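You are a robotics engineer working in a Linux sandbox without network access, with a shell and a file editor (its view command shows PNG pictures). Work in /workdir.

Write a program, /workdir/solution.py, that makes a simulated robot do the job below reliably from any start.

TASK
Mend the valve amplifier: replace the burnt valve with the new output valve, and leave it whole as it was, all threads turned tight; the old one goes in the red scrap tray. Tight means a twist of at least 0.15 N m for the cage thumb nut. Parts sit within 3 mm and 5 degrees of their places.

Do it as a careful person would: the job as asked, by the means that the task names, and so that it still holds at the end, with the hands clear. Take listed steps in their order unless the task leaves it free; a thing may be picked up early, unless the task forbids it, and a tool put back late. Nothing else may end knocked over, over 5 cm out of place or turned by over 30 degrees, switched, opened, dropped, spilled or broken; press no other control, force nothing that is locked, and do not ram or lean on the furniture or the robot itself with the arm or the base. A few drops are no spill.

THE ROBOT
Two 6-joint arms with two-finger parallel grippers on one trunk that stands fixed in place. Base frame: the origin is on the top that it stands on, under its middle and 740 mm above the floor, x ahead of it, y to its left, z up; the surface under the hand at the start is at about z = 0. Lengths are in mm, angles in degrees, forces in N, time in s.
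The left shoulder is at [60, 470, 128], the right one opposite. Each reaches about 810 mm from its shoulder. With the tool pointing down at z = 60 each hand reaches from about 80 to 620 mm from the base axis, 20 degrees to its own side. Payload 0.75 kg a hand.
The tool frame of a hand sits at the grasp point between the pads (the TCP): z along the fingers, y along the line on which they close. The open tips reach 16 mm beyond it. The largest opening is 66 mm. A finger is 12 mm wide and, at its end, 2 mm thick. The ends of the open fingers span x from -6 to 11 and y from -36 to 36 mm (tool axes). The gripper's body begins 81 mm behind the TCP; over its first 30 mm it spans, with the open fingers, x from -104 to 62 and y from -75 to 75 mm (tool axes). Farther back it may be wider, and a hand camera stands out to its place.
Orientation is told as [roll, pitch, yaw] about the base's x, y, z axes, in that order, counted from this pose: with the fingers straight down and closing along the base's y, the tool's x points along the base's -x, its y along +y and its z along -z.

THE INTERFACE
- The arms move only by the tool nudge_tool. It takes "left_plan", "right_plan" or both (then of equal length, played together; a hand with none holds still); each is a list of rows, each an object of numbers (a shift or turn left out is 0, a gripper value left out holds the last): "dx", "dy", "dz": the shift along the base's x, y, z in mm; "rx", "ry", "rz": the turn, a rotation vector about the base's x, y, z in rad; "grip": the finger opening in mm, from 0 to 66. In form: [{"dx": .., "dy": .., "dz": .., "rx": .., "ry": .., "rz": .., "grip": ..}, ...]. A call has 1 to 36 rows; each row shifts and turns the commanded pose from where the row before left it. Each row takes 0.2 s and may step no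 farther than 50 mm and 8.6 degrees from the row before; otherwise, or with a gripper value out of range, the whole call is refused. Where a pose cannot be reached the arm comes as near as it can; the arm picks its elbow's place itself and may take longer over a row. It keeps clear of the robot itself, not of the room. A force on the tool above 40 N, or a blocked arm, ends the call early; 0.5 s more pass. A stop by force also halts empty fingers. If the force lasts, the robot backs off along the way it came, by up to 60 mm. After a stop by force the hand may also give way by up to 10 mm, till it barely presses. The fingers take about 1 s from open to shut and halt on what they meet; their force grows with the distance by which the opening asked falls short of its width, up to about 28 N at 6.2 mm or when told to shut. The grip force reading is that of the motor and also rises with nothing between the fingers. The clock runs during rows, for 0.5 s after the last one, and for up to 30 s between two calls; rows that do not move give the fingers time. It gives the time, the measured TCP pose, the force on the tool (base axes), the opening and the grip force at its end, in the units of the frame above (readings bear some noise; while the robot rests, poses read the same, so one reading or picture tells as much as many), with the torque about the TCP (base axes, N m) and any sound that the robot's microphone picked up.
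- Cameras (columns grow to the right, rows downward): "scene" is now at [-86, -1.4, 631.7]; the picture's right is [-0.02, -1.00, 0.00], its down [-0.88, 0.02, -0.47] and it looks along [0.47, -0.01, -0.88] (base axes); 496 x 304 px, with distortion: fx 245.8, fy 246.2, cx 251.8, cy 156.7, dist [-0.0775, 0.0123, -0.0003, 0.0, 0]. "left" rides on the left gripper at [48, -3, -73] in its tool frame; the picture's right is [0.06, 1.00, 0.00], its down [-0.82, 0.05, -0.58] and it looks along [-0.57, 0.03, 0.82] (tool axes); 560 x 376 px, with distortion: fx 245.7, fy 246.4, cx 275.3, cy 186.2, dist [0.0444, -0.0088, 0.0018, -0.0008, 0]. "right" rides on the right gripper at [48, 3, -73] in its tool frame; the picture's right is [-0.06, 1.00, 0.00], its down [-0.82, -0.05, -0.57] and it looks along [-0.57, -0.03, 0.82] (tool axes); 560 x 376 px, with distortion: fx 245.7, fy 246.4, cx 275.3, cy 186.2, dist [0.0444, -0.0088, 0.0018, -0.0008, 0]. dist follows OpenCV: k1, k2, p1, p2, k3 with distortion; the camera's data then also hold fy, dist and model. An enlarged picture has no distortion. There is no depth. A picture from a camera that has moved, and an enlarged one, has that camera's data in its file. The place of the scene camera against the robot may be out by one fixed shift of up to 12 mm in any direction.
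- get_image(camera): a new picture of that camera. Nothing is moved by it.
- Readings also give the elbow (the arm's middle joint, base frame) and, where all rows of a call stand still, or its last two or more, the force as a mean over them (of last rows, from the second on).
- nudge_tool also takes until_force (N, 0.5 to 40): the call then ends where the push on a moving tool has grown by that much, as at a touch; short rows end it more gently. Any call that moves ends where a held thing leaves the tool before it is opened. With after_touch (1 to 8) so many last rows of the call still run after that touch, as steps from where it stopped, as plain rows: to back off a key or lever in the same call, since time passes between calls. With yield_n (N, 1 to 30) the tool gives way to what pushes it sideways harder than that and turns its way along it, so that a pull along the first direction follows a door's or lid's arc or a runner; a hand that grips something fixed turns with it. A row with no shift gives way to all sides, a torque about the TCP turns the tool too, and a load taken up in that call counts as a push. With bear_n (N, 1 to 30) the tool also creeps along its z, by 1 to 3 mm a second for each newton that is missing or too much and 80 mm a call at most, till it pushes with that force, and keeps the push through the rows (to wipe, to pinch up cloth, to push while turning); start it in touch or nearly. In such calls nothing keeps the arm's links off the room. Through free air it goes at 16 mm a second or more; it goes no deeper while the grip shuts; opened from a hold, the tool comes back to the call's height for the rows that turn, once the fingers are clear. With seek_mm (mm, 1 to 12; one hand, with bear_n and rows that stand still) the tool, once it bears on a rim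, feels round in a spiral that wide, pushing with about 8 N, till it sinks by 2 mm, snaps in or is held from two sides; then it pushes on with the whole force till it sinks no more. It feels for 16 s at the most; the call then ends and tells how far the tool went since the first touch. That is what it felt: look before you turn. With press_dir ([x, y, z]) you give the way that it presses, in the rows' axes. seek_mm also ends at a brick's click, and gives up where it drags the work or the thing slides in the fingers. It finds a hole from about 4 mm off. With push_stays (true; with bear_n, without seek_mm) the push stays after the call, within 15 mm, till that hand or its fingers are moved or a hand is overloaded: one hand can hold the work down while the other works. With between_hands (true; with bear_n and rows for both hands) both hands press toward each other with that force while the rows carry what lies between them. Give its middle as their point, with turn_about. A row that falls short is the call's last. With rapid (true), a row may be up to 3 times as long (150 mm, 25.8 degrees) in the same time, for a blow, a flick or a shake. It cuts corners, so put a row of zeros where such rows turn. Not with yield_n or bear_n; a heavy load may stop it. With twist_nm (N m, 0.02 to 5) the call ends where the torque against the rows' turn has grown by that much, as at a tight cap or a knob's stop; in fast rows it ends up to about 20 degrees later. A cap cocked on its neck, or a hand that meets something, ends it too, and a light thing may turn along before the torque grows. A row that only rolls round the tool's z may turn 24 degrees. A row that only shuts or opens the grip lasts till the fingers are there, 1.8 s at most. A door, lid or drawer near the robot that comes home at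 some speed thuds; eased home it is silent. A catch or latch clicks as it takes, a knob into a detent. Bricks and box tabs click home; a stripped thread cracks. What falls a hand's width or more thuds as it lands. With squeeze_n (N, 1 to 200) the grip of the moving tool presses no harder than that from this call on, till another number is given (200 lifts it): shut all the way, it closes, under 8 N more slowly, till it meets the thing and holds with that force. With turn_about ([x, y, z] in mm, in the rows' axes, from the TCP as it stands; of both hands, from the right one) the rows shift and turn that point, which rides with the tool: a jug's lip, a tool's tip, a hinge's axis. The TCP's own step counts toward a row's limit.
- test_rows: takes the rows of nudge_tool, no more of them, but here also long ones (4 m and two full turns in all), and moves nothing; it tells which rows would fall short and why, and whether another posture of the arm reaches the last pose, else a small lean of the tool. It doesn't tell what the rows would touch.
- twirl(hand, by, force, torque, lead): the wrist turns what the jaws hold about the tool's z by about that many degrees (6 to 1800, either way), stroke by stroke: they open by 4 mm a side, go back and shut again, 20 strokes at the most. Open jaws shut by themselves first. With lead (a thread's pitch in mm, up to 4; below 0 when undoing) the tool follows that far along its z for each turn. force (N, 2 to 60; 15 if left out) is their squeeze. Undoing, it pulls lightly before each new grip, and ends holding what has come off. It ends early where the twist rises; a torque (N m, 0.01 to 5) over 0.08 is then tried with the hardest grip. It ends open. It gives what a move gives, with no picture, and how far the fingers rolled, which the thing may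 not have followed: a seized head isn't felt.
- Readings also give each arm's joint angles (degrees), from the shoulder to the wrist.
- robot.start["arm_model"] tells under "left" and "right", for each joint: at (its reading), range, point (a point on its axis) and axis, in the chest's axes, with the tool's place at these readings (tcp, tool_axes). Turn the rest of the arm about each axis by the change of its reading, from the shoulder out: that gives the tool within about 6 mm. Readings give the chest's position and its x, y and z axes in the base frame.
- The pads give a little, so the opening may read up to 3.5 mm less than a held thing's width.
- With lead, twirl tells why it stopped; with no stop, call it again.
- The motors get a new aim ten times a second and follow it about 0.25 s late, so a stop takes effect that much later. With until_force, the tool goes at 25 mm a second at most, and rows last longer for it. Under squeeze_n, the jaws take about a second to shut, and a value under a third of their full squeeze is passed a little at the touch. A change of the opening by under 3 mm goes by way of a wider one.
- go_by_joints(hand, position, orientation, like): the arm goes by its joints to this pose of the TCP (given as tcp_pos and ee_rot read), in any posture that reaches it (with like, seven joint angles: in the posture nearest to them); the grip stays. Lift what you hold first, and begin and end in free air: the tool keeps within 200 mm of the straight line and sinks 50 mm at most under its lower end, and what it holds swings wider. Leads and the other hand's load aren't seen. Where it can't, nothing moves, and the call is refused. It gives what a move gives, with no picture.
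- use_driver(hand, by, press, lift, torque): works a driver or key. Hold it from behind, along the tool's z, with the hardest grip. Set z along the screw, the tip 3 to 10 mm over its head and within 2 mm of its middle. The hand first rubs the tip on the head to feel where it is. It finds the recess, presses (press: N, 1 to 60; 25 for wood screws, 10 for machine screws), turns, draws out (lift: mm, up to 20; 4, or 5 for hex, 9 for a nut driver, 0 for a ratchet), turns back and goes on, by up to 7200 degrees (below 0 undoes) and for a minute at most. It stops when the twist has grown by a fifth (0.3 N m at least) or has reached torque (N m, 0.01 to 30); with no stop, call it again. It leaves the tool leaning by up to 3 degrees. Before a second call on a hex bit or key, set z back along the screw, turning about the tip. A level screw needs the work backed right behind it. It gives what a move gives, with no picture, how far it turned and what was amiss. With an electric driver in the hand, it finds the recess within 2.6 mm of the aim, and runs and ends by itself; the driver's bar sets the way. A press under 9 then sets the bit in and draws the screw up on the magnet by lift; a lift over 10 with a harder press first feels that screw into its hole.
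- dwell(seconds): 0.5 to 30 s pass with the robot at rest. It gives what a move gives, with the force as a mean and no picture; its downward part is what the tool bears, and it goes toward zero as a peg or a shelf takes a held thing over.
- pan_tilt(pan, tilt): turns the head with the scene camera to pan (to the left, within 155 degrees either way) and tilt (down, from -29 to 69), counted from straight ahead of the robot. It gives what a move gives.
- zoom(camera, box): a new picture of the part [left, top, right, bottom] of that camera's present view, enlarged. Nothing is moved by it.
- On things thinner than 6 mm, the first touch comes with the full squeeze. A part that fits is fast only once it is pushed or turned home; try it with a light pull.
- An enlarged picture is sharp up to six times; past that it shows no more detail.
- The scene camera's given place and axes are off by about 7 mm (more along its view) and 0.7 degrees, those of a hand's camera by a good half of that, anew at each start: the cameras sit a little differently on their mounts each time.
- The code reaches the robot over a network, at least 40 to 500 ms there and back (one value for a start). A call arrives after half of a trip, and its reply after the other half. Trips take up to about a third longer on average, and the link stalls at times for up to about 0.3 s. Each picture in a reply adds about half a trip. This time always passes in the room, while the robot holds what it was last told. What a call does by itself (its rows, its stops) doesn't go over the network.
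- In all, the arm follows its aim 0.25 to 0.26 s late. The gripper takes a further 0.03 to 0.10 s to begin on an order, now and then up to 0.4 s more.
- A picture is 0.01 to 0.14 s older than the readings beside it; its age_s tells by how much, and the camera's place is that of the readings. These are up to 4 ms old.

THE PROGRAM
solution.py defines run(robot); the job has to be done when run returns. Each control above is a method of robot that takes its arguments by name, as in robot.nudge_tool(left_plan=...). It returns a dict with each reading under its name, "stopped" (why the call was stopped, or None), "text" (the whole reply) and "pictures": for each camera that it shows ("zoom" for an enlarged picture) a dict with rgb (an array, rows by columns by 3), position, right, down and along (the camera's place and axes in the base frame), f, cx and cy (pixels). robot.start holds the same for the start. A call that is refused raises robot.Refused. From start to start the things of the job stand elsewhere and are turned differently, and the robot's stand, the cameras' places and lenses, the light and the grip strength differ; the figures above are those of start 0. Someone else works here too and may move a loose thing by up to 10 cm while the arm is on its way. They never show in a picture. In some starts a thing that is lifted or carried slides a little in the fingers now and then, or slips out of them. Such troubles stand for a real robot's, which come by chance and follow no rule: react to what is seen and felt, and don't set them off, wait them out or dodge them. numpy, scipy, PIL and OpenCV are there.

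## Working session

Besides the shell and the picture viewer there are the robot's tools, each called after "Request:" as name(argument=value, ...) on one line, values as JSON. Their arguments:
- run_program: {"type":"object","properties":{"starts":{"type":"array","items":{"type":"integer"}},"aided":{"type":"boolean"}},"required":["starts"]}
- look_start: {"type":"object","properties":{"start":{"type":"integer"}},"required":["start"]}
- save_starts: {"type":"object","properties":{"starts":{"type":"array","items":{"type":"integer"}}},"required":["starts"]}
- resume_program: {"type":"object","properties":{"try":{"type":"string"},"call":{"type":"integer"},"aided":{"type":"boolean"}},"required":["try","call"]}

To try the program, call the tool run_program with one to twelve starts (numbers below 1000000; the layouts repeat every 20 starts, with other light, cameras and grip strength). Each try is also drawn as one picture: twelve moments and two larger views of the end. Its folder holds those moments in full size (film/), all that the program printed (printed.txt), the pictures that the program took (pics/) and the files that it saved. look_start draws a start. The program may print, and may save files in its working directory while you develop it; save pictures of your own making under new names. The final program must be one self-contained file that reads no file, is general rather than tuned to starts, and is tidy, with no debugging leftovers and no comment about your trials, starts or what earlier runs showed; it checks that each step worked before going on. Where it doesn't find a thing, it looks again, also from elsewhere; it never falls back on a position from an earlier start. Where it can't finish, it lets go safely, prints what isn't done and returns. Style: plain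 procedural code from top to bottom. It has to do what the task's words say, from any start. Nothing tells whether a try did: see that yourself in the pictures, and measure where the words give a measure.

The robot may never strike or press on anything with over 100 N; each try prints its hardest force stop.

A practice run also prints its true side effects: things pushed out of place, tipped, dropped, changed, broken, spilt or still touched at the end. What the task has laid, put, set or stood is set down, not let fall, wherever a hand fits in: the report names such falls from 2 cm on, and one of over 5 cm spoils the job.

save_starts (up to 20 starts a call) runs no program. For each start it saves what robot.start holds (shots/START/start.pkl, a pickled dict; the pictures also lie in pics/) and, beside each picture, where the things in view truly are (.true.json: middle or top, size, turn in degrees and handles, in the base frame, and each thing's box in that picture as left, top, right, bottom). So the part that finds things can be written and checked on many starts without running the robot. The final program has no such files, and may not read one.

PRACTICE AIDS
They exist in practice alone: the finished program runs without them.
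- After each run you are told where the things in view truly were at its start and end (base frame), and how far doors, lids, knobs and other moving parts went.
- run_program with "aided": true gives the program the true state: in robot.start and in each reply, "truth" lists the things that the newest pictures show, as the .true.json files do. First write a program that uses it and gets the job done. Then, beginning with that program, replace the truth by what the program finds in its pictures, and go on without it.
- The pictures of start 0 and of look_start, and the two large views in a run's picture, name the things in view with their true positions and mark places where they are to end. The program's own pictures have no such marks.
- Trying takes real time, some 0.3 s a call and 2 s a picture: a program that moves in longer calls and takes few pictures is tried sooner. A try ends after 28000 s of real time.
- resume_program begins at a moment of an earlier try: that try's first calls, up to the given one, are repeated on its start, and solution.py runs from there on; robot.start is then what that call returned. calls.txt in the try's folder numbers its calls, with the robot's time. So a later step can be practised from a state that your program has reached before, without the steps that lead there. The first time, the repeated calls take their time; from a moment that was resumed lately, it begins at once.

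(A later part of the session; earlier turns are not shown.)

```bash
cd /workdir; cp solution.py /workdir/dev/final_b.txt; sed -n 322,420p dev/p5_job.py; cat dev/off.py; cat dev/g5.py; cat dev/h13.py; cat /tmp/t7.py
```

```text
    for hand, G in ear_pinches(T):
        last = frame(28 * outward_of(T) - 8 * UP) @ way[0] @ G
        if fits_at(hand, [last, backed(last, 40)] + [P @ G for P in way], 9, ['cage'], margin):
            return hand, G
    return None


def outward_of(T):
    """The level direction in which the cage that lies at T is open."""
    return -on_side(T)[:3, 2]


def roll_up_cage(hand, G):
    """Stands the cage up from its side. The hand rolls it up by an ear as far as it has room over the table; then
    the fingers open a little and press the ear down, till the cage tips on to its rim."""
    pinch_ear(hand, G)
    T = S['at']['cage']
    for degrees in range(10, 51, 10):
        move(hand, on_side(T, degrees) @ G, 4, push=0)
        show(hand, 'rolling')
    last = frame(8 * outward_of(T) - 13 * UP) @ on_side(T, 50) @ G
    move(hand, last, 3, opening=9, push=3)
    show(hand, 'rolling')
    move(hand, frame(22 * outward_of(T)) @ last, 4, push=0)
    show(hand, 'rolling')
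    move(hand, backed(tool(hand), 40))


def drag_cage(T):
    """Draws the cage by an ear to where it lies flat and can be rolled up."""
    pinches, middle, tight = list(ear_pinches(T)), put(T, middle_of('cage')), min(cage_room([T])[0], 0) - 4
    steps = lattice(span(210, 30), span(300, 30), 0, 0, 0, span(120, 30) * DEG) if pinches else []
    for step in sorted(steps, key=lambda step: np.linalg.norm(step * POSE_WEIGHTS)):
        way = [raised(shifted(T, k * step, middle), 4) for k in np.linspace(0, 1, 13)]
        way.append(on_side(way[-1]))
        if cage_room(way[-1:])[0] < 15 or cage_room(way).min() < tight or not way_to_roll(way[-1], 14):
            continue
        for hand, G in pinches:
            if fits_at(hand, [P @ G for P in way[1::2]] + [backed(way[-1] @ G, 40)], 26, ['cage']):
                dbg('drag', hand, pose_str(T @ G), step)
                pinch_ear(hand, G)
                for P in way[:-1:3] + way[-1:]:
                    move(hand, P @ G, 4, push=0)
                    show(hand, 'dragged')
                set_grip(hand, 26)
                return move(hand, backed(tool(hand), 40))
    raise Missed('the cage lies out of reach')


def right_cage():
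    """Takes one step toward standing up a cage that has tumbled."""
    T = S['at']['cage'] = S['at']['cage'] @ frame(R=turn(UP * np.pi * (S['at']['cage'][2, 0] > 0)))
    way = way_to_roll(T, 4)
    dbg('right cage', pose_str(T), tilt_of(T), way and way[0], tr('valve cage'))
    if way:
        roll_up_cage(*way)
    elif any(can_pick(hand, 'cage', T @ G) for G in grasps('cage', T) for hand in SIDE):
        rearrange('cage')
    else:
        drag_cage(T)
    S['lost'].add('cage')


def take(name, hands, suits):
    """Picks the thing up by a grip that suits what comes next, after setting it down anew if need be.
    Gives the hand that holds it."""
    for _ in range(5):
        if holder_of(name):
            return holder_of(name)
        survey(name)
        if name != 'new valve' or tilt_of(S['at'][name]) < 20 and turn_to_stripe(name):
            for G, hand in itertools.product(grasps(name, S['at'][name]), hands):
                if suits(hand, G) and can_pick(hand, name, S['at'][name] @ G):
                    dbg('take', name, hand, pose_str(S['at'][name] @ G))
                    pick(hand, name, G)
                    lift(hand)
                    return hand
        if name == 'cage' and tilt_of(S['at'][name]) > 35:
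            right_cage()
        else:
            rearrange(name)
    raise Missed(f'there is no good grip on the {name}')


# ---------------------------------------------------------------- the thumb nuts

STROKE, STROKES_A_TURN, THREAD = 44., 8.6, 6.


def nut_pose(hand, height=0.):
    """Pose of the tool for its nut on the stud, or so high over it. The fingers have room there for a stroke."""
    nut = raised(SEATS[hand + ' nut'], np.clip(S[hand]['nut_height'], 0, THREAD) + height)
    return nut @ grasp('nut', -90 * SIDE[hand])


def strokes(hands, way, n):
    """Each hand turns its nut by n strokes, loose for way 1 and tight for way -1, and ends holding it."""
    plans, middles = {}, {}
    for hand in hands:
# offline helpers
import pickle,json,glob,sys,time
for f in sorted(glob.glob('/workdir/dev/p[0-9]_*.py')): exec(open(f).read())
np.set_printoptions(precision=2,suppress=True,linewidth=220)
def dbg(*a): print(*[f'{x:.2f}' if isinstance(x,(float,np.floating)) else x for x in a])
def dbg_fit(tag,views,shape,f): dbg(tag,'score',f['score'],'n',f['count'],'x',f['x'][:3],f['x'][3:]/DEG)
def loadv(f):
    f=f[:-4] if f.endswith('.png') else f
    p=json.load(open(f+'.json')); p['rgb']=cv2.imread(f+'.png')[:,:,::-1].copy(); return make_view(p)
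def overlay(view,T,shape,s=1):
    o=cv2.resize(np.ascontiguousarray(view['rgb'][:,:,::-1]),None,fx=s,fy=s,interpolation=cv2.INTER_CUBIC)
    if shape:
        E=shape(put(inv(T),view['T'][:3,3])); uv=project(view,put(T,E[:,:3]))
        for u in uv[in_sight(view,uv)]:
            x,y=((u+.5)*s).astype(int); o[max(y-1,0):y+1,max(x-1,0):x+1]=(0,255,0)
    return o
def tile(ims,cols,out='/tmp/m.png'):
    h=max(i.shape[0] for i in ims); w=max(i.shape[1] for i in ims); rows=-(-len(ims)//cols)
    o=np.zeros((rows*h,cols*w,3),np.uint8)
    for k,i in enumerate(ims): o[k//cols*h:k//cols*h+i.shape[0],k%cols*w:k%cols*w+i.shape[1]]=i if i.ndim==3 else i[...,None]
    cv2.imwrite(out,o)
def dbg_map(m): pass
def show(*a): pass

def state(run,n):
    import zlib
    b=pickle.load(open(f'/workdir/runs/{run}/states.pkl','rb'))[n]
    S.clear(); S.update(pickle.loads(zlib.decompress(b) if b[0]==0x78 else b))
    fix_clutter()
    S.setdefault('valves_out',0); S.setdefault('misses',[])
    for h in SIDE: S[h].setdefault('nut_height',0.); S[h].setdefault('adrift',False); S[h].setdefault('free_twists',[])
def pose_str(T):
    R=T[:3,:3]@FINGERS_DOWN if T[2,2]<0 else T[:3,:3]
    y=yaw_of(T); tilt=Rot.from_matrix(R@turn(-UP*y*DEG)).as_rotvec()/DEG
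    return f'{T[:3,3]} tilt {tilt[:2]} yaw {y:.1f}'
def tr(n): return ''
_C={}
def logs(run):
    if run not in _C:
        if len(_C)>1: _C.pop(next(iter(_C)))
        _C[run]=(pickle.load(open(f'/workdir/runs/{run}/log.pkl','rb')),pickle.load(open(f'/workdir/runs/{run}/states.pkl','rb')))
    return _C[run]
def state(run,n):
    import zlib
    b=logs(run)[1][n]
    S.clear(); S.update(pickle.loads(zlib.decompress(b) if b[0]==0x78 else b))
    fix_clutter()
    S.setdefault('valves_out',0); S.setdefault('misses',[])
    for h in SIDE: S[h].setdefault('nut_height',0.); S[h].setdefault('adrift',False); S[h].setdefault('free_twists',[])
class Replay:
    class Refused(Exception): pass
    def __init__(s,r): s.r=r
    def get_image(s,**k): return s.r
def hand_view(run,n):
    """state before call n, and look() of that call"""
    name,a,r=logs(run)[0][n-1]; state(run,n-1); S['robot']=Replay(r); return a['camera'],look(a['camera'])
def lines(run,pat):
    import re
    return [(int(l[1:l.index(']')]),l.strip()) for l in open(f'/workdir/runs/{run}/dbg.txt') if l[0]=='[' and re.search(pat,l)]
def zoom_view(run,n):
    """the zoom of call n, placed in the amp frame with the state after it"""
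    name,a,r=logs(run)[0][n-1]; state(run,n); v=make_view(r['pictures']['zoom']); c=a['camera']
    if c=='scene': return placed(v,S['scene_fix'])
    return dict(v,T=tool(c)@S[c]['mount'])
def true_at(run,n,name):
    L=logs(run)[0]
    for _,_,r in L[:n][::-1]:
        t=[x for x in r.get('truth',[]) if x['name']==name and 'centre' in x]
        if t: break
    for _,_,r in L[:n][::-1]:
        c=[x for x in r.get('truth',[]) if x['name']=='amplifier chassis']
        if c: break
    c=np.array(c[0]['centre'])*[1,1,0]-[41,0,0]
    return [((np.array(x['centre'])-c).tolist(),x['yaw'],x['tilt']) for x in t]

def fix_clutter():
    c=S['clutter']
    if c is None: return
    c=np.array(c)*1.
    if c.ndim==2:
        c=np.vstack([c,np.zeros((15,c.shape[1]))]); t=np.maximum(np.maximum(190-TABLE[...,0],np.abs(TABLE[...,1])-280),0); c=np.array([c,t])
    S['clutter']=c
# practice only: lets go of one valve and one nut at random, to try the recovery
_follow=follow
RNG=np.random.default_rng()
TODO={str(RNG.choice(['new valve','burnt valve'])):.8,'left nut':.35,'right nut':.35}
def follow(hand,Q,opening=None,push=None):
    name=S[hand]['held']
    if name in TODO and len(Q)>5 and push is None and RNG.random()<TODO[name]:
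        del TODO[name]
        _follow(hand,Q[:RNG.integers(2,len(Q))],opening,push)
        dbg('DROP',name,pose_str(tool(hand)@S[hand]['hold']))
        call('nudge_tool',**{hand+'_plan':[dict(grip=min(gap(hand)+8,66))]})
        set_grip(hand,0)
        raise Missed('dropped, and held again')
    return _follow(hand,Q,opening,push)
def body():
    do_steps(STEPS)
def body():
    do_steps(STEPS[6:7])
exec(open('/workdir/dev/off.py').read())
class Done(Exception): pass
def pick(h,n,G): raise Done(h)
last=[None]
def dbg(*a): last[0]=a
def plan(name):
    try: rearrange(name)
    except Done as d: return last[0][3]
    except Missed: return None
rng=np.random.default_rng(int(sys.argv[2]))
name='new valve'
k=0
while k<20:
    state(sys.argv[1],70)
    for h in SIDE: S[h]['held']=None; S[h]['q']=posture(h,inv(S['amp']) @ upright((270, 340 * SIDE[h], 260), -60 * SIDE[h]))
    S['lost']=set(); S['at']['right nut']=frame((-90,-190,0)); S['at']['left nut']=frame((-20,230,0)); S['at']['cage']=frame((100,360,0))
    S['at']['burnt valve']=resting('valve',S['at']['tray'][:3,3]+4*UP,92,90)
    spot=np.array([rng.uniform(-160,-50),rng.uniform(-170,170),0]); az=rng.uniform(0,360)
    T=resting(name,spot,92,az); r=room(put(T,kind(name)['hull']),obstacles('left',[name])).min()
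    if r<0: continue
    S['at'][name]=T; k+=1
    t=time.time(); a=plan(name)
    print(sys.argv[1][-3:],spot[:2].round(),round(az),'room',round(r),a,'%.0fs'%(time.time()-t),flush=True)
```

```bash
cd /workdir; cat dev/p3_move.py; cat dev/p2_arm.py
```

```text
# ---------------------------------------------------------------- moving the soft arms

GIVE = 1 / np.array([43, 265, 227, 10, 37, 10.4])               # of each joint, in rad for a N m
FRICTION = np.array([.26, .45, .42, .1, .1, .3]) * DEG          # how far a joint trails its aim
ARM_WEIGHT = np.array([0, 9, 9, 0, 0, 0])                       # what the motors leave uncarried, in N at the tool
TOO_FINE = np.array([.02, .06, .08, .1, .1, .15]) * DEG         # turns that are not worth trying
MOST_SAG = 2.5 * DEG
ROLL = np.eye(6)[5]


def aims_for(hand, Q, way=0., push=0.):
    """What to command for the joints to stop at Q, having turned that way, while the tool pushes down."""
    axes, points, T = chain(hand, Q)
    lever = np.cross(axes, T[:, None, :3, 3] - points)[..., 2] / 1000
    load = kind(S[hand]['held'])['weight'] if S[hand]['held'] else 0
    return Q + S[hand]['sag'] + FRICTION * way + GIVE * lever * (ARM_WEIGHT + load - push)


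def rows_of(hand, plan):
    """Rows for a plan, which is a list of (joint angles, opening or None), each with the aim that it leads to."""
    rows, last = [], S[hand]['aim']
    for aim, opening in plan:
        step = between(*chain(hand, [last, aim])[2])
        most = 23.5 if np.array_equal(aim[:5], last[:5]) else 8.2
        n = int(1 + max(np.linalg.norm(step[:3]) / 47, np.linalg.norm(step[3:]) / DEG / most))
        aims = [last + (aim - last) * k / n for k in range(n)] + [aim]
        poses = chain(hand, aims)[2]
        for k in range(n):
            row = dict(zip(('dx', 'dy', 'dz', 'rx', 'ry', 'rz'), between(poses[k], poses[k + 1]).round(7).tolist()))
            rows.append((row if opening is None else dict(row, grip=float(opening)), aims[k + 1]))
        last = aim
    return rows


def play(plans, **options):
    """Plays the plans of one hand or of both, and checks that nothing was hit or lost."""
    rows = {hand: rows_of(hand, plan) for hand, plan in plans.items()}
    n = max(map(len, rows.values()))
    for k in range(0, n, 36):
        parts = {hand: (r + [({'dx': 0.}, r[-1][1])] * (n - len(r)))[k:k + 36] for hand, r in rows.items()}
        reply = call('nudge_tool', **{h + '_plan': [row for row, _ in part] for h, part in parts.items()}, **options)
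        trouble = reply['stopped'] or 'out of reach' in reply['text'] and 'a pose is out of reach'
        for hand in SIDE:
            if trouble and (hand in plans or hand + ' hand' in trouble):
                S[hand].update(aim=aims_for(hand, S[hand]['q'])[0], adrift=True)
            elif hand in plans:
                S[hand]['aim'] = parts[hand][-1][1]
        for hand in plans:
            name = S[hand]['held']
            if name and gap(hand) < 0.6 * kind(name)['width']:
                S['at'][name], S[hand]['held'] = tool(hand) @ S[hand]['hold'], None
                S['lost'].add(name)
                raise Missed(f'the {name} slipped out of the fingers')
        if trouble:
            raise Missed(trouble)
    return reply


def aim_anew(hand, q):
    """Sends the arm to the joint angles q outright. Rows only add to the last aim, which a stop leaves in doubt."""
    S[hand].update(sag=np.zeros(6), adrift=False)
    aim = aims_for(hand, q)[0]
    T = reading(hand, aim)
    call('go_by_joints', hand=hand, position=T[:3, 3].tolist(), like=np.insert(aim / DEG, 2, 0).tolist(),
         orientation=Rot.from_matrix(T[:3, :3] @ FINGERS_DOWN).as_euler('xyz', degrees=True).tolist())
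    S[hand]['aim'] = aim


def set_grip(hand, opening, **options):
    return play({hand: [(S[hand]['aim'], opening)]}, **options)


def relax(hand, push=0.):
    """Takes the aim back to where the arm is, so that it no longer presses on what it touches."""
    play({hand: [(aims_for(hand, S[hand]['q'], push=push)[0], None)]})


def follow(hand, Q, opening=None, push=None):
    """Goes through the joint angles Q, a row for each. Without a push the way is free, and the arm's sag is learnt."""
    H = S[hand]
    way = np.clip(np.diff(np.vstack([H['q'], Q]), axis=0) / TOO_FINE * 2, -1, 1) * (abs(Q - H['q']) > TOO_FINE).any(0)
    aims = aims_for(hand, Q, way, (push or 0) * np.linspace(0, 1, len(Q) + 1)[1:, None])
    play({hand: [(aim, opening) for aim in aims] + [(aims[-1], None)]})
    if push is None:
        gain = np.array([.35, .5, .3, .2, .15, .2]) * abs(way[-1])
        H['sag'] = np.clip(H['sag'] + gain * np.clip(Q[-1] - H['q'], -.5 * DEG, .5 * DEG), -MOST_SAG, MOST_SAG)


def move(hand, T, pace=8., opening=None, push=None):
    """Moves the tool straight to T, by so many mm a row."""
    start, Q = tool(hand), [S[hand]['q']]
    step = between(start, T)
    n = int(1 + max(np.linalg.norm(step[:3]) / pace, np.linalg.norm(step[3:]) / DEG / 4))
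    for k in range(1, n + 1):
        Q.append(solve(hand, shifted(start, step * k / n), Q[-1]))
        if Q[-1] is None:
            raise Missed(f'the {hand} hand cannot reach')
    follow(hand, np.array(Q[1:]), opening, push)


def stray(hand, T):
    """How far the fingertips, or the tips of what they hold, are from their places for T. Height counts little."""
    H = S[hand]
    P = put(H['hold'], kind(H['held'])['tips']) if H['held'] else [(0, 20, 10), (0, -20, 10)]
    return np.linalg.norm((put(tool(hand), P) - put(T, P)) * [1, 1, 0.2], axis=1).max()


def settle(hand, T, within=0.6, tries=6):
    """Brings the tool to T exactly."""
    for _ in range(tries):
        if stray(hand, T) < within:
            break
        move(hand, T)
    dbg('settled', hand, _, stray(hand, T), between(tool(hand), T) * [1, 1, 1, 57, 57, 57])


def touch_down(hand, T, heights):
    """Lowers the tool to these heights over T in turn, till it is held up. Tells how far above T it is."""
    for height in heights:
        move(hand, raised(T, height), 2, push=0)
        if tool(hand)[2, 3] - T[2, 3] - height > 5:
            break
    dbg('touched', hand, height, between(tool(hand), T) * [1, 1, 1, 57, 57, 57], S['now'][hand + '_force'])
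    return tool(hand)[2, 3] - T[2, 3]


# ---------------------------------------------------------------- keeping clear of things

BODY_BOXES = ((-30, 30, -75, 75, -111, -81), (-108, -30, -23, 23, -140, -99), (-118, -108, -23, 23, -140, -115),
              (36, 62, -21, 21, -120, -60), (-32, 32, -32, 32, -230, -111))
EASY_RANGE = np.array([(-170, 170), (-100, 66), (33, 152), (-70, 70), (25, 120), (-163, 163)]) * DEG
FULL_RANGE = np.array([(-174, 174), (-103, 69), (18, 160), (-80, 80), (15, 125), (-173, 173)]) * DEG
BODY_POINTS = np.vstack([lattice(*[np.linspace(a, b, 2 + (b - a) // 32) for a, b in zip(box[0::2], box[1::2])])
                         for box in BODY_BOXES])
FINGER_POINTS = np.vstack([FINGER_HULL] + [line(FINGER_HULL[a], FINGER_HULL[b], 4)[:, :3]
                                           for a, b in ((1, 3), (0, 7), (2, 4), (2, 6), (4, 5), (1, 6))])


def obstacles(hand, ignore):
    """Rows of (pose, box, rounding): the amplifier, the robot's trunk and shoulders, the other hand, loose things."""
    amp, base = np.eye(4), inv(S['amp'])
    found = [(amp, box, 0) for box in AMP_BOXES + (KNOBS,)]
    found += [(amp, (0, 0, y, y, DECK, 128), 16) for y in (-VALVE_Y, VALVE_Y)]
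    found += [(amp, (0, 0, y, y, DECK, 63), 3) for y in (-STUD_Y, STUD_Y)]
    found += [(base, (0, 0, 0, 0, 0, 30), 55), (base, (-12, 12, -12, 12, 0, 95), 27),
              (base @ frame((10, 0, 0), turn((0, -0.2, 0))), (0, 0, 0, 0, 0, 700), 29)]
    found += [(base, (20, 60, y, y, -100, 60), 95) for y in (-470, 470)]
    found += [(tool(OTHER[hand]), box, 0) for box in BODY_BOXES + ((-20, 20, -45, 45, -81, 16),)]
    for name, T in S['at'].items():
        if name not in ignore and name not in S['lost']:
            found += [(T, box, kind(name)['rounding']) for box in kind(name)['boxes']]
    return found


def room(P, blocks):
    """How far each of the points P is from the nearest obstacle, or from what else stands on the table."""
    nearest = clutter_distance(P)
    for T, box, rounding in blocks:
        Q = put(inv(T), P)
        d = np.maximum(np.array(box[0::2]) - Q, Q - np.array(box[1::2]))
        nearest = np.minimum(nearest, np.linalg.norm(np.maximum(d, 0), axis=-1) + np.minimum(d.max(-1), 0) - rounding)
    return nearest


def clearance(hand, Q, opening, ignore=(), carried=np.zeros((0, 3)), floor=0.):
    """For rows of joint angles: the least room round the gripper, the forearm and the carried points."""
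    _, joints, T = true_chain(hand, Q)
    finger, blocks = FINGER_POINTS + [0, opening / 2, 0], obstacles(hand, ignore)
    P = np.vstack([finger, finger * [1, -1, 1], BODY_POINTS, carried]) @ T[:, :3, :3].transpose(0, 2, 1)
    forearm = joints[:, 4, None] + np.linspace(0, 1, 8)[:, None] * (joints[:, 2] - joints[:, 4])[:, None]
    P += T[:, None, :3, 3]
    return np.min([room(P, blocks).min(1), P[..., 2].min(1) - floor, room(forearm, blocks).min(1) - 40], 0)


def posture(hand, T, limits=EASY_RANGE):
    """Joint angles within the limits that bring the tool to T; or None."""
    arm, q = S[hand]['model'], np.array([0, 15, 75, 0, 90, 0]) * DEG
    out, was = put(S['amp'] @ T, (0, 0, -200)) - arm['point'][1], reading(hand, q)[:3, 3] - arm['point'][1]
    if not 230 < np.linalg.norm(out) < 615:
        return None
    q[0] = arm['axis'][0, 2] * wrap((np.arctan2(out[1], out[0]) - np.arctan2(was[1], was[0])) / DEG) * DEG
    axes, _, now = (part[0] for part in true_chain(hand, q))
    q[5] = np.arctan2(axes[5] @ np.cross(now[:3, 1], T[:3, 1]), now[:3, 1] @ T[:3, 1])
    q = solve(hand, T, q)
    if q is None:
        return None
    q[5] = wrap(q[5] / DEG) * DEG
    return q if (np.clip(q, *limits.T) == q).all() else None


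def fits_at(hand, poses, opening, ignore=(), margin=4.):
    """Whether the hand reaches all these poses and has that much room there. Only the table may be nearer."""
    Q = []
    for T in poses:
        Q.append(posture(hand, T))
        if Q[-1] is None or abs(Q[-1][5] - Q[0][5]) > 2:
            return False
        if clearance(hand, Q[-1], opening, ignore, floor=1 - margin)[0] < margin:
            return False
    return True


def eased(hand, stops, pace):
    """Joint angles, row by row, that lead gently from stop to stop."""
    Q = []
    for a, b in zip(stops, stops[1:]):
        far = np.linalg.norm(between(*chain(hand, [a, b])[2])[:3])
        t = np.linspace(0, 1, int(2 + 1.5 * max(far / pace, np.abs(b - a).max() / DEG / 7)))[1:, None]
        Q.append(a + (b - a) * t * t * (3 - 2 * t))
    return np.vstack(Q)


def way_points(hand, goal, top):
    """Joint angles for places round the two ends of a way and round its middle, up to well over the height top."""
    found = []
    for q, wide in ((S[hand]['q'], 70), (goal, 70), ((S[hand]['q'] + goal) / 2, 140)):
        T = true_chain(hand, q)[2][0]
        heights = np.r_[np.arange(top - 60, T[2, 3], -60), top + np.array([0, 35, 80, 140])]
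        found += [solve(hand, frame(T[:3, 3] * [1, 1, 0] + shift, T[:3, :3]), q)
                  for shift in lattice(span(wide, 70), span(wide, 70), heights)]
    return [q for q in found if q is not None and (np.clip(q, *FULL_RANGE.T) == q).all()]


def clear_way(hand, goal, opening, margin, slack):
    """The stops of a short way to the joint angles goal that keeps that margin; or None. Near an end that is tighter,
    the room has to grow only from slack mm on."""
    H = S[hand]
    carried = put(H['hold'], kind(H['held'])['hull']) if H['held'] else np.zeros((0, 3))
    stops = np.array([H['q'], goal])
    ends, at_ends = true_chain(hand, stops)[2][:, :3, 3], clearance(hand, stops, opening, carried=carried)

    def is_clear(Q):
        far = np.maximum(np.linalg.norm(true_chain(hand, Q)[2][:, None, :3, 3] - ends, axis=2) - slack, 0)
        return clearance(hand, Q, opening, carried=carried) > np.minimum((at_ends + 0.2 * far).min(1) - 2, margin)

    if not is_clear(eased(hand, stops, 18)).all():
        more = np.array(way_points(hand, goal, ends[:, 2].max()) + [goal])
        stops = np.vstack([stops, more[is_clear(more)]])
    places = np.c_[true_chain(hand, stops)[2][:, :3, 3], 60 * stops]
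    cost, checked = 30 + np.linalg.norm(places[:, None] - places, axis=2), set()
    for _ in range(1500):
        onward, way = dijkstra(cost, indices=1, return_predecessors=True)[1], [0]
        if onward[0] < 0:
            break
        while way[-1] != 1:
            way.append(onward[way[-1]])
        for a, b in zip(way, way[1:]):
            if (a, b) not in checked and not is_clear(eased(hand, stops[[a, b]], 18)).all():
                cost[a, b] = cost[b, a] = np.inf
                break
            checked.add((a, b))
        else:
            dbg('travel', hand, _, places[way[1:], :3].round().tolist(), 'ends', at_ends, margin)
            return stops[way]
    return None


def travel(hand, T, opening=None):
    """Goes to T by a short way that is clear."""
    goal = posture(hand, T, FULL_RANGE)
    if goal is None:
        raise Missed(f'the {hand} hand cannot reach')
    for margin, slack in ((14, 0), (3, 0), (3, 50)):
        stops = clear_way(hand, goal, max(gap(hand), opening or 0), margin, slack)
        if stops is not None:
            follow(hand, eased(hand, stops, 20 if S[hand]['held'] else 32), opening)
            if S[hand]['adrift']:
                aim_anew(hand, goal)
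            return
    raise Missed(f'the {hand} hand finds no clear way')
# ---------------------------------------------------------------- the arms, and where their hands truly are

# The errors of an arm: joint offsets, the shift and turn of its foot and of its tool, and what is left locally.
ERROR_SIZES = np.r_[np.array([1.5, 1.5, 1.5, 3.5, 3, 3]) * DEG, [10] * 3, [1 * DEG] * 3, [1] * 3, [.3 * DEG] * 3,
                    [1] * 3, [.25 * DEG] * 3]
POSE_WEIGHTS = np.array([1, 1, 1, 150, 150, 150])


def chain(hand, q):
    """For rows of joint angles (rad): the axes and points of the six joints, and the tool's pose as it is read."""
    arm, q = S[hand]['model'], np.atleast_2d(q)
    T, axes, points = np.tile(np.eye(4), (len(q), 1, 1)), [], []
    for axis, point, angle in zip(arm['axis'], arm['point'], (q - arm['at']).T):
        axes.append(T[:, :3, :3] @ axis)
        points.append(T[:, :3, :3] @ point + T[:, :3, 3])
        K, joint = np.cross(np.eye(3), axis), np.tile(np.eye(4), (len(q), 1, 1))
        joint[:, :3, :3] += np.sin(angle)[:, None, None] * K + (1 - np.cos(angle))[:, None, None] * (K @ K)
        joint[:, :3, 3] = point - joint[:, :3, :3] @ point
        T = T @ joint
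    return np.stack(axes, 1), np.stack(points, 1), T @ arm['tool']


def reading(hand, q):
    return chain(hand, q)[2][0]


def true_chain(hand, q):
    """The same as chain, with the arm's errors as they are known, in the amplifier's frame."""
    errors = S[hand]['errors']
    axes, points, T = chain(hand, q + errors[:6])
    foot = shifted(np.eye(4), errors[6:12], S[hand]['model']['point'][0])
    T = foot @ T @ frame(errors[12:15], turn(errors[15:18]))
    T[:, :3, 3] += errors[18:21]
    T[:, :3, :3] = turn(errors[21:24]) @ T[:, :3, :3]
    foot = inv(S['amp']) @ foot
    return axes @ foot[:3, :3].T, put(foot, points), inv(S['amp']) @ T


def tool(hand):
    """The best guess at the true pose of the tool, in the amplifier's frame."""
    return true_chain(hand, S[hand]['q'])[2][0]


def solve(hand, T, q, model=true_chain):
    """The joint angles near q at which the tool is at T, or None."""
    for _ in range(40):
        axes, points, now = (part[0] for part in model(hand, q))
        miss = between(now, T) * POSE_WEIGHTS
        if np.linalg.norm(miss) < 0.02:
            return q
        J = np.vstack([np.cross(axes, now[:3, 3] - points).T, axes.T]) * POSE_WEIGHTS[:, None]
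        q = q + np.linalg.solve(J.T @ J + 20 * np.eye(6), J.T @ miss) / max(1, np.linalg.norm(miss) / 80)
    return None


def note_reading(hand, T):
    rough = np.array(S['now'][hand + '_joint angles'])[JOINTS] * DEG
    q = solve(hand, T, rough, chain)
    S[hand]['q'] = rough if q is None or np.abs(q - rough).max() > 0.1 else q


def call(name, **arguments):
    reply = getattr(S['robot'], name)(**arguments)
    sounds = ' '.join(row for row in reply['text'].splitlines() if row.startswith('heard'))
    S['valves_out'] += sounds.count('pop') - sounds.count('snap')
    if 'left_tcp_pos' in reply:
        before, S['now'] = S.get('now'), reply
        for hand in SIDE:
            if not before or any(before[hand + key] != reply[hand + key] for key in ('_tcp_pos', '_ee_rot')):
                R = Rot.from_euler('xyz', reply[hand + '_ee_rot'], degrees=True).as_matrix() @ FINGERS_DOWN
                note_reading(hand, frame(reply[hand + '_tcp_pos'] + S[hand]['bias'], R))
    return reply


def gap(hand):
    return S['now'][hand + '_finger_gap']


def nominal_mount(hand):
    s = SIDE[hand]
    axes = [[0.0599 * s, 0.9982, 0], [-0.8168, 0.049 * s, -0.575], [-0.574, 0.0344 * s, 0.8182]]
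    return frame((47.7, -2.9 * s, -73.9), Rot.from_matrix(np.array(axes).T).as_matrix())


def look(hand):
    """A picture of a hand's camera, placed in the tool's frame."""
    H = S[hand]
    view = make_view(call('get_image', camera=hand)['pictures'][hand])
    read = view['T'] @ inv(nominal_mount(hand))
    note_reading(hand, read)
    H['bias'] = H['bias'] + 0.4 * np.clip(read[:3, 3] - S['now'][hand + '_tcp_pos'] - H['bias'], -1, 1)
    view['T'] = H['mount']
    for s in (1, -1):
        hide(view, (FINGER_HULL + [0, gap(hand) / 2, 0]) * [1, s, 1])
    other = inv(tool(hand)) @ tool(OTHER[hand])
    if np.linalg.norm(other[:3, 3]) < 350:
        for box in BODY_BOXES + ((-20, 20, -45, 45, -81, 16),):
            hide(view, put(other, corners(box)))
    return view


def placed(view, T):
    return dict(view, T=T @ view['T'])


def calibrate_camera(hand):
    """Finds the camera's place on the hand from the outline of the open fingers. Tells whether it matched."""
    view, E, mount = look(hand), finger_shape(gap(hand)), nominal_mount(hand)
    view.update(T=mount, hidden=np.zeros_like(view['hidden']))
    steps = lattice(span(10, .5), span(10, .5), span(12, 1.5), 0, 0, 0)
    best = max((fit([view], lambda eye: E, np.eye(4), spread(4, .3), mount[:3, 3], (4, 3, 2, 2), x) for _, x in
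                best_steps(view, lambda eye: E, np.eye(4), steps, mount[:3, 3], (2, 2, 4, 1, 1, 1), 6)),
               key=lambda f: f['score'])
    S[hand]['mount'] = inv(best['T']) @ mount
    dbg('mount', hand, best['score'], best['x'][:3], best['x'][3:] / DEG)
    return best['score'] > 0.75


def error_effects(hand):
    """How each error of the arm shifts and turns its tool, in the amplifier's frame."""
    axes, points, T = (part[0] for part in true_chain(hand, S[hand]['q']))
    tcp, base = T[:3, 3], np.kron(np.eye(2), S['amp'][:3, :3].T)
    lever = np.block([[np.eye(3), np.cross(np.eye(3), tcp - points[0]).T], [np.zeros((3, 3)), np.eye(3)]])
    return np.hstack([np.vstack([np.cross(axes, tcp - points).T, axes.T]), lever @ base,
                      np.kron(np.eye(2), T[:3, :3]), base])


def take_bearing(hand, view, wide=False):
    """Learns the arm's errors from the amplifier's edges in a picture of its camera. Tells whether they matched."""
    H, view = S[hand], dict(view)
    if H['held']:
        hide(view, put(H['hold'], kind(H['held'])['hull']), 8)
    way = between(H['last_bearing'], reading(hand, H['q']))
    keep = np.exp(-0.002 - np.linalg.norm(way[:3]) / 150 - np.linalg.norm(way[3:]) / 2)
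    fade = np.r_[np.ones(18), np.full(6, keep)]
    H['errors'], H['last_bearing'] = H['errors'] * fade, reading(hand, H['q'])
    H['cov'] = H['cov'] * np.outer(fade, fade) + np.diag((1 - fade ** 2) * ERROR_SIZES ** 2)
    J = error_effects(hand)
    T, cov = tool(hand), J @ H['cov'] @ J.T
    views, tcp, eye = [placed(view, T)], T[:3, 3], put(T, H['mount'][:3, 3])
    fits = [fit(views, amp_shape, np.eye(4), cov, tcp, reaches) for reaches in ((3, 2, 2), (8, 5, 3, 2, 2))]
    if max(f['score'] for f in fits) < 0.6 and fits[0]['count'] > 60 or wide:
        turns, maps, starts = lattice(0, 0, 0, *[span(9, 1) * DEG] * 3), edge_maps(view), []
        for offset in ((0, 0, 0), (9, 9, 0), (9, -9, 0), (-9, 9, 0), (-9, -9, 0)):
            steps = best_steps(views[0], amp_shape, frame(offset), turns, eye, .045, 2, maps)
            starts += [between(frame(tcp), shifted(frame(tcp + offset), x, eye)) for _, x in steps]
        fits += [fit(views, amp_shape, np.eye(4), cov, tcp, x=x) for x in starts]
    best = max(fits, key=lambda f: f['score'] - 0.01 * min(np.linalg.norm(f['x'][:3]), 10))
    good = best['score'] > 0.33 + 0.017 * min(np.linalg.norm(best['x'][:3]), 10) and best['count'] > 40
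    if good:
        gain = H['cov'] @ J.T @ np.linalg.inv(cov)
        for _ in range(2):
            H['errors'] = H['errors'] + gain @ between(tool(hand), inv(best['T']) @ T)
        H['cov'] = H['cov'] - gain @ (cov - np.linalg.inv(np.linalg.inv(cov) + best['info'])) @ gain.T
    dbg_fit('bearing ' + hand, views, amp_shape, best)
    return good


def begin(robot):
    S.clear()
    S.update(robot=robot, amp=np.eye(4), scene_fix=np.eye(4), clutter=None, lost=set(), misses=[], valves_out=0,
             at={name: T for name, T in SEATS.items() if name != 'new valve'})
    chest = np.array(robot.start['chest position'])
    for hand in SIDE:
        told = robot.start['arm_model'][hand]
        end = frame(told['tcp'] + chest, Rot.from_matrix(np.array(told['tool_axes']).T).as_matrix())
        axis, point = np.array(told['axis'])[JOINTS], np.array(told['point'])[JOINTS] + chest
        axis[5], point[5] = end[:3, 2] * np.sign(end[:3, 2] @ axis[5]), put(end, (0, 0, -95))
        model = dict(axis=axis / np.linalg.norm(axis, axis=1)[:, None], point=point, tool=end,
                     at=np.array(told['at'])[JOINTS] * DEG)
        S[hand] = dict(model=model, errors=np.zeros(24), cov=np.diag(ERROR_SIZES ** 2), mount=nominal_mount(hand),
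                       bias=np.zeros(3), last_bearing=np.eye(4), sag=np.zeros(6), held=None, hold=None, aim=None,
                       adrift=False, nut_height=0., free_twists=[])
    call('dwell', seconds=0.5)
```

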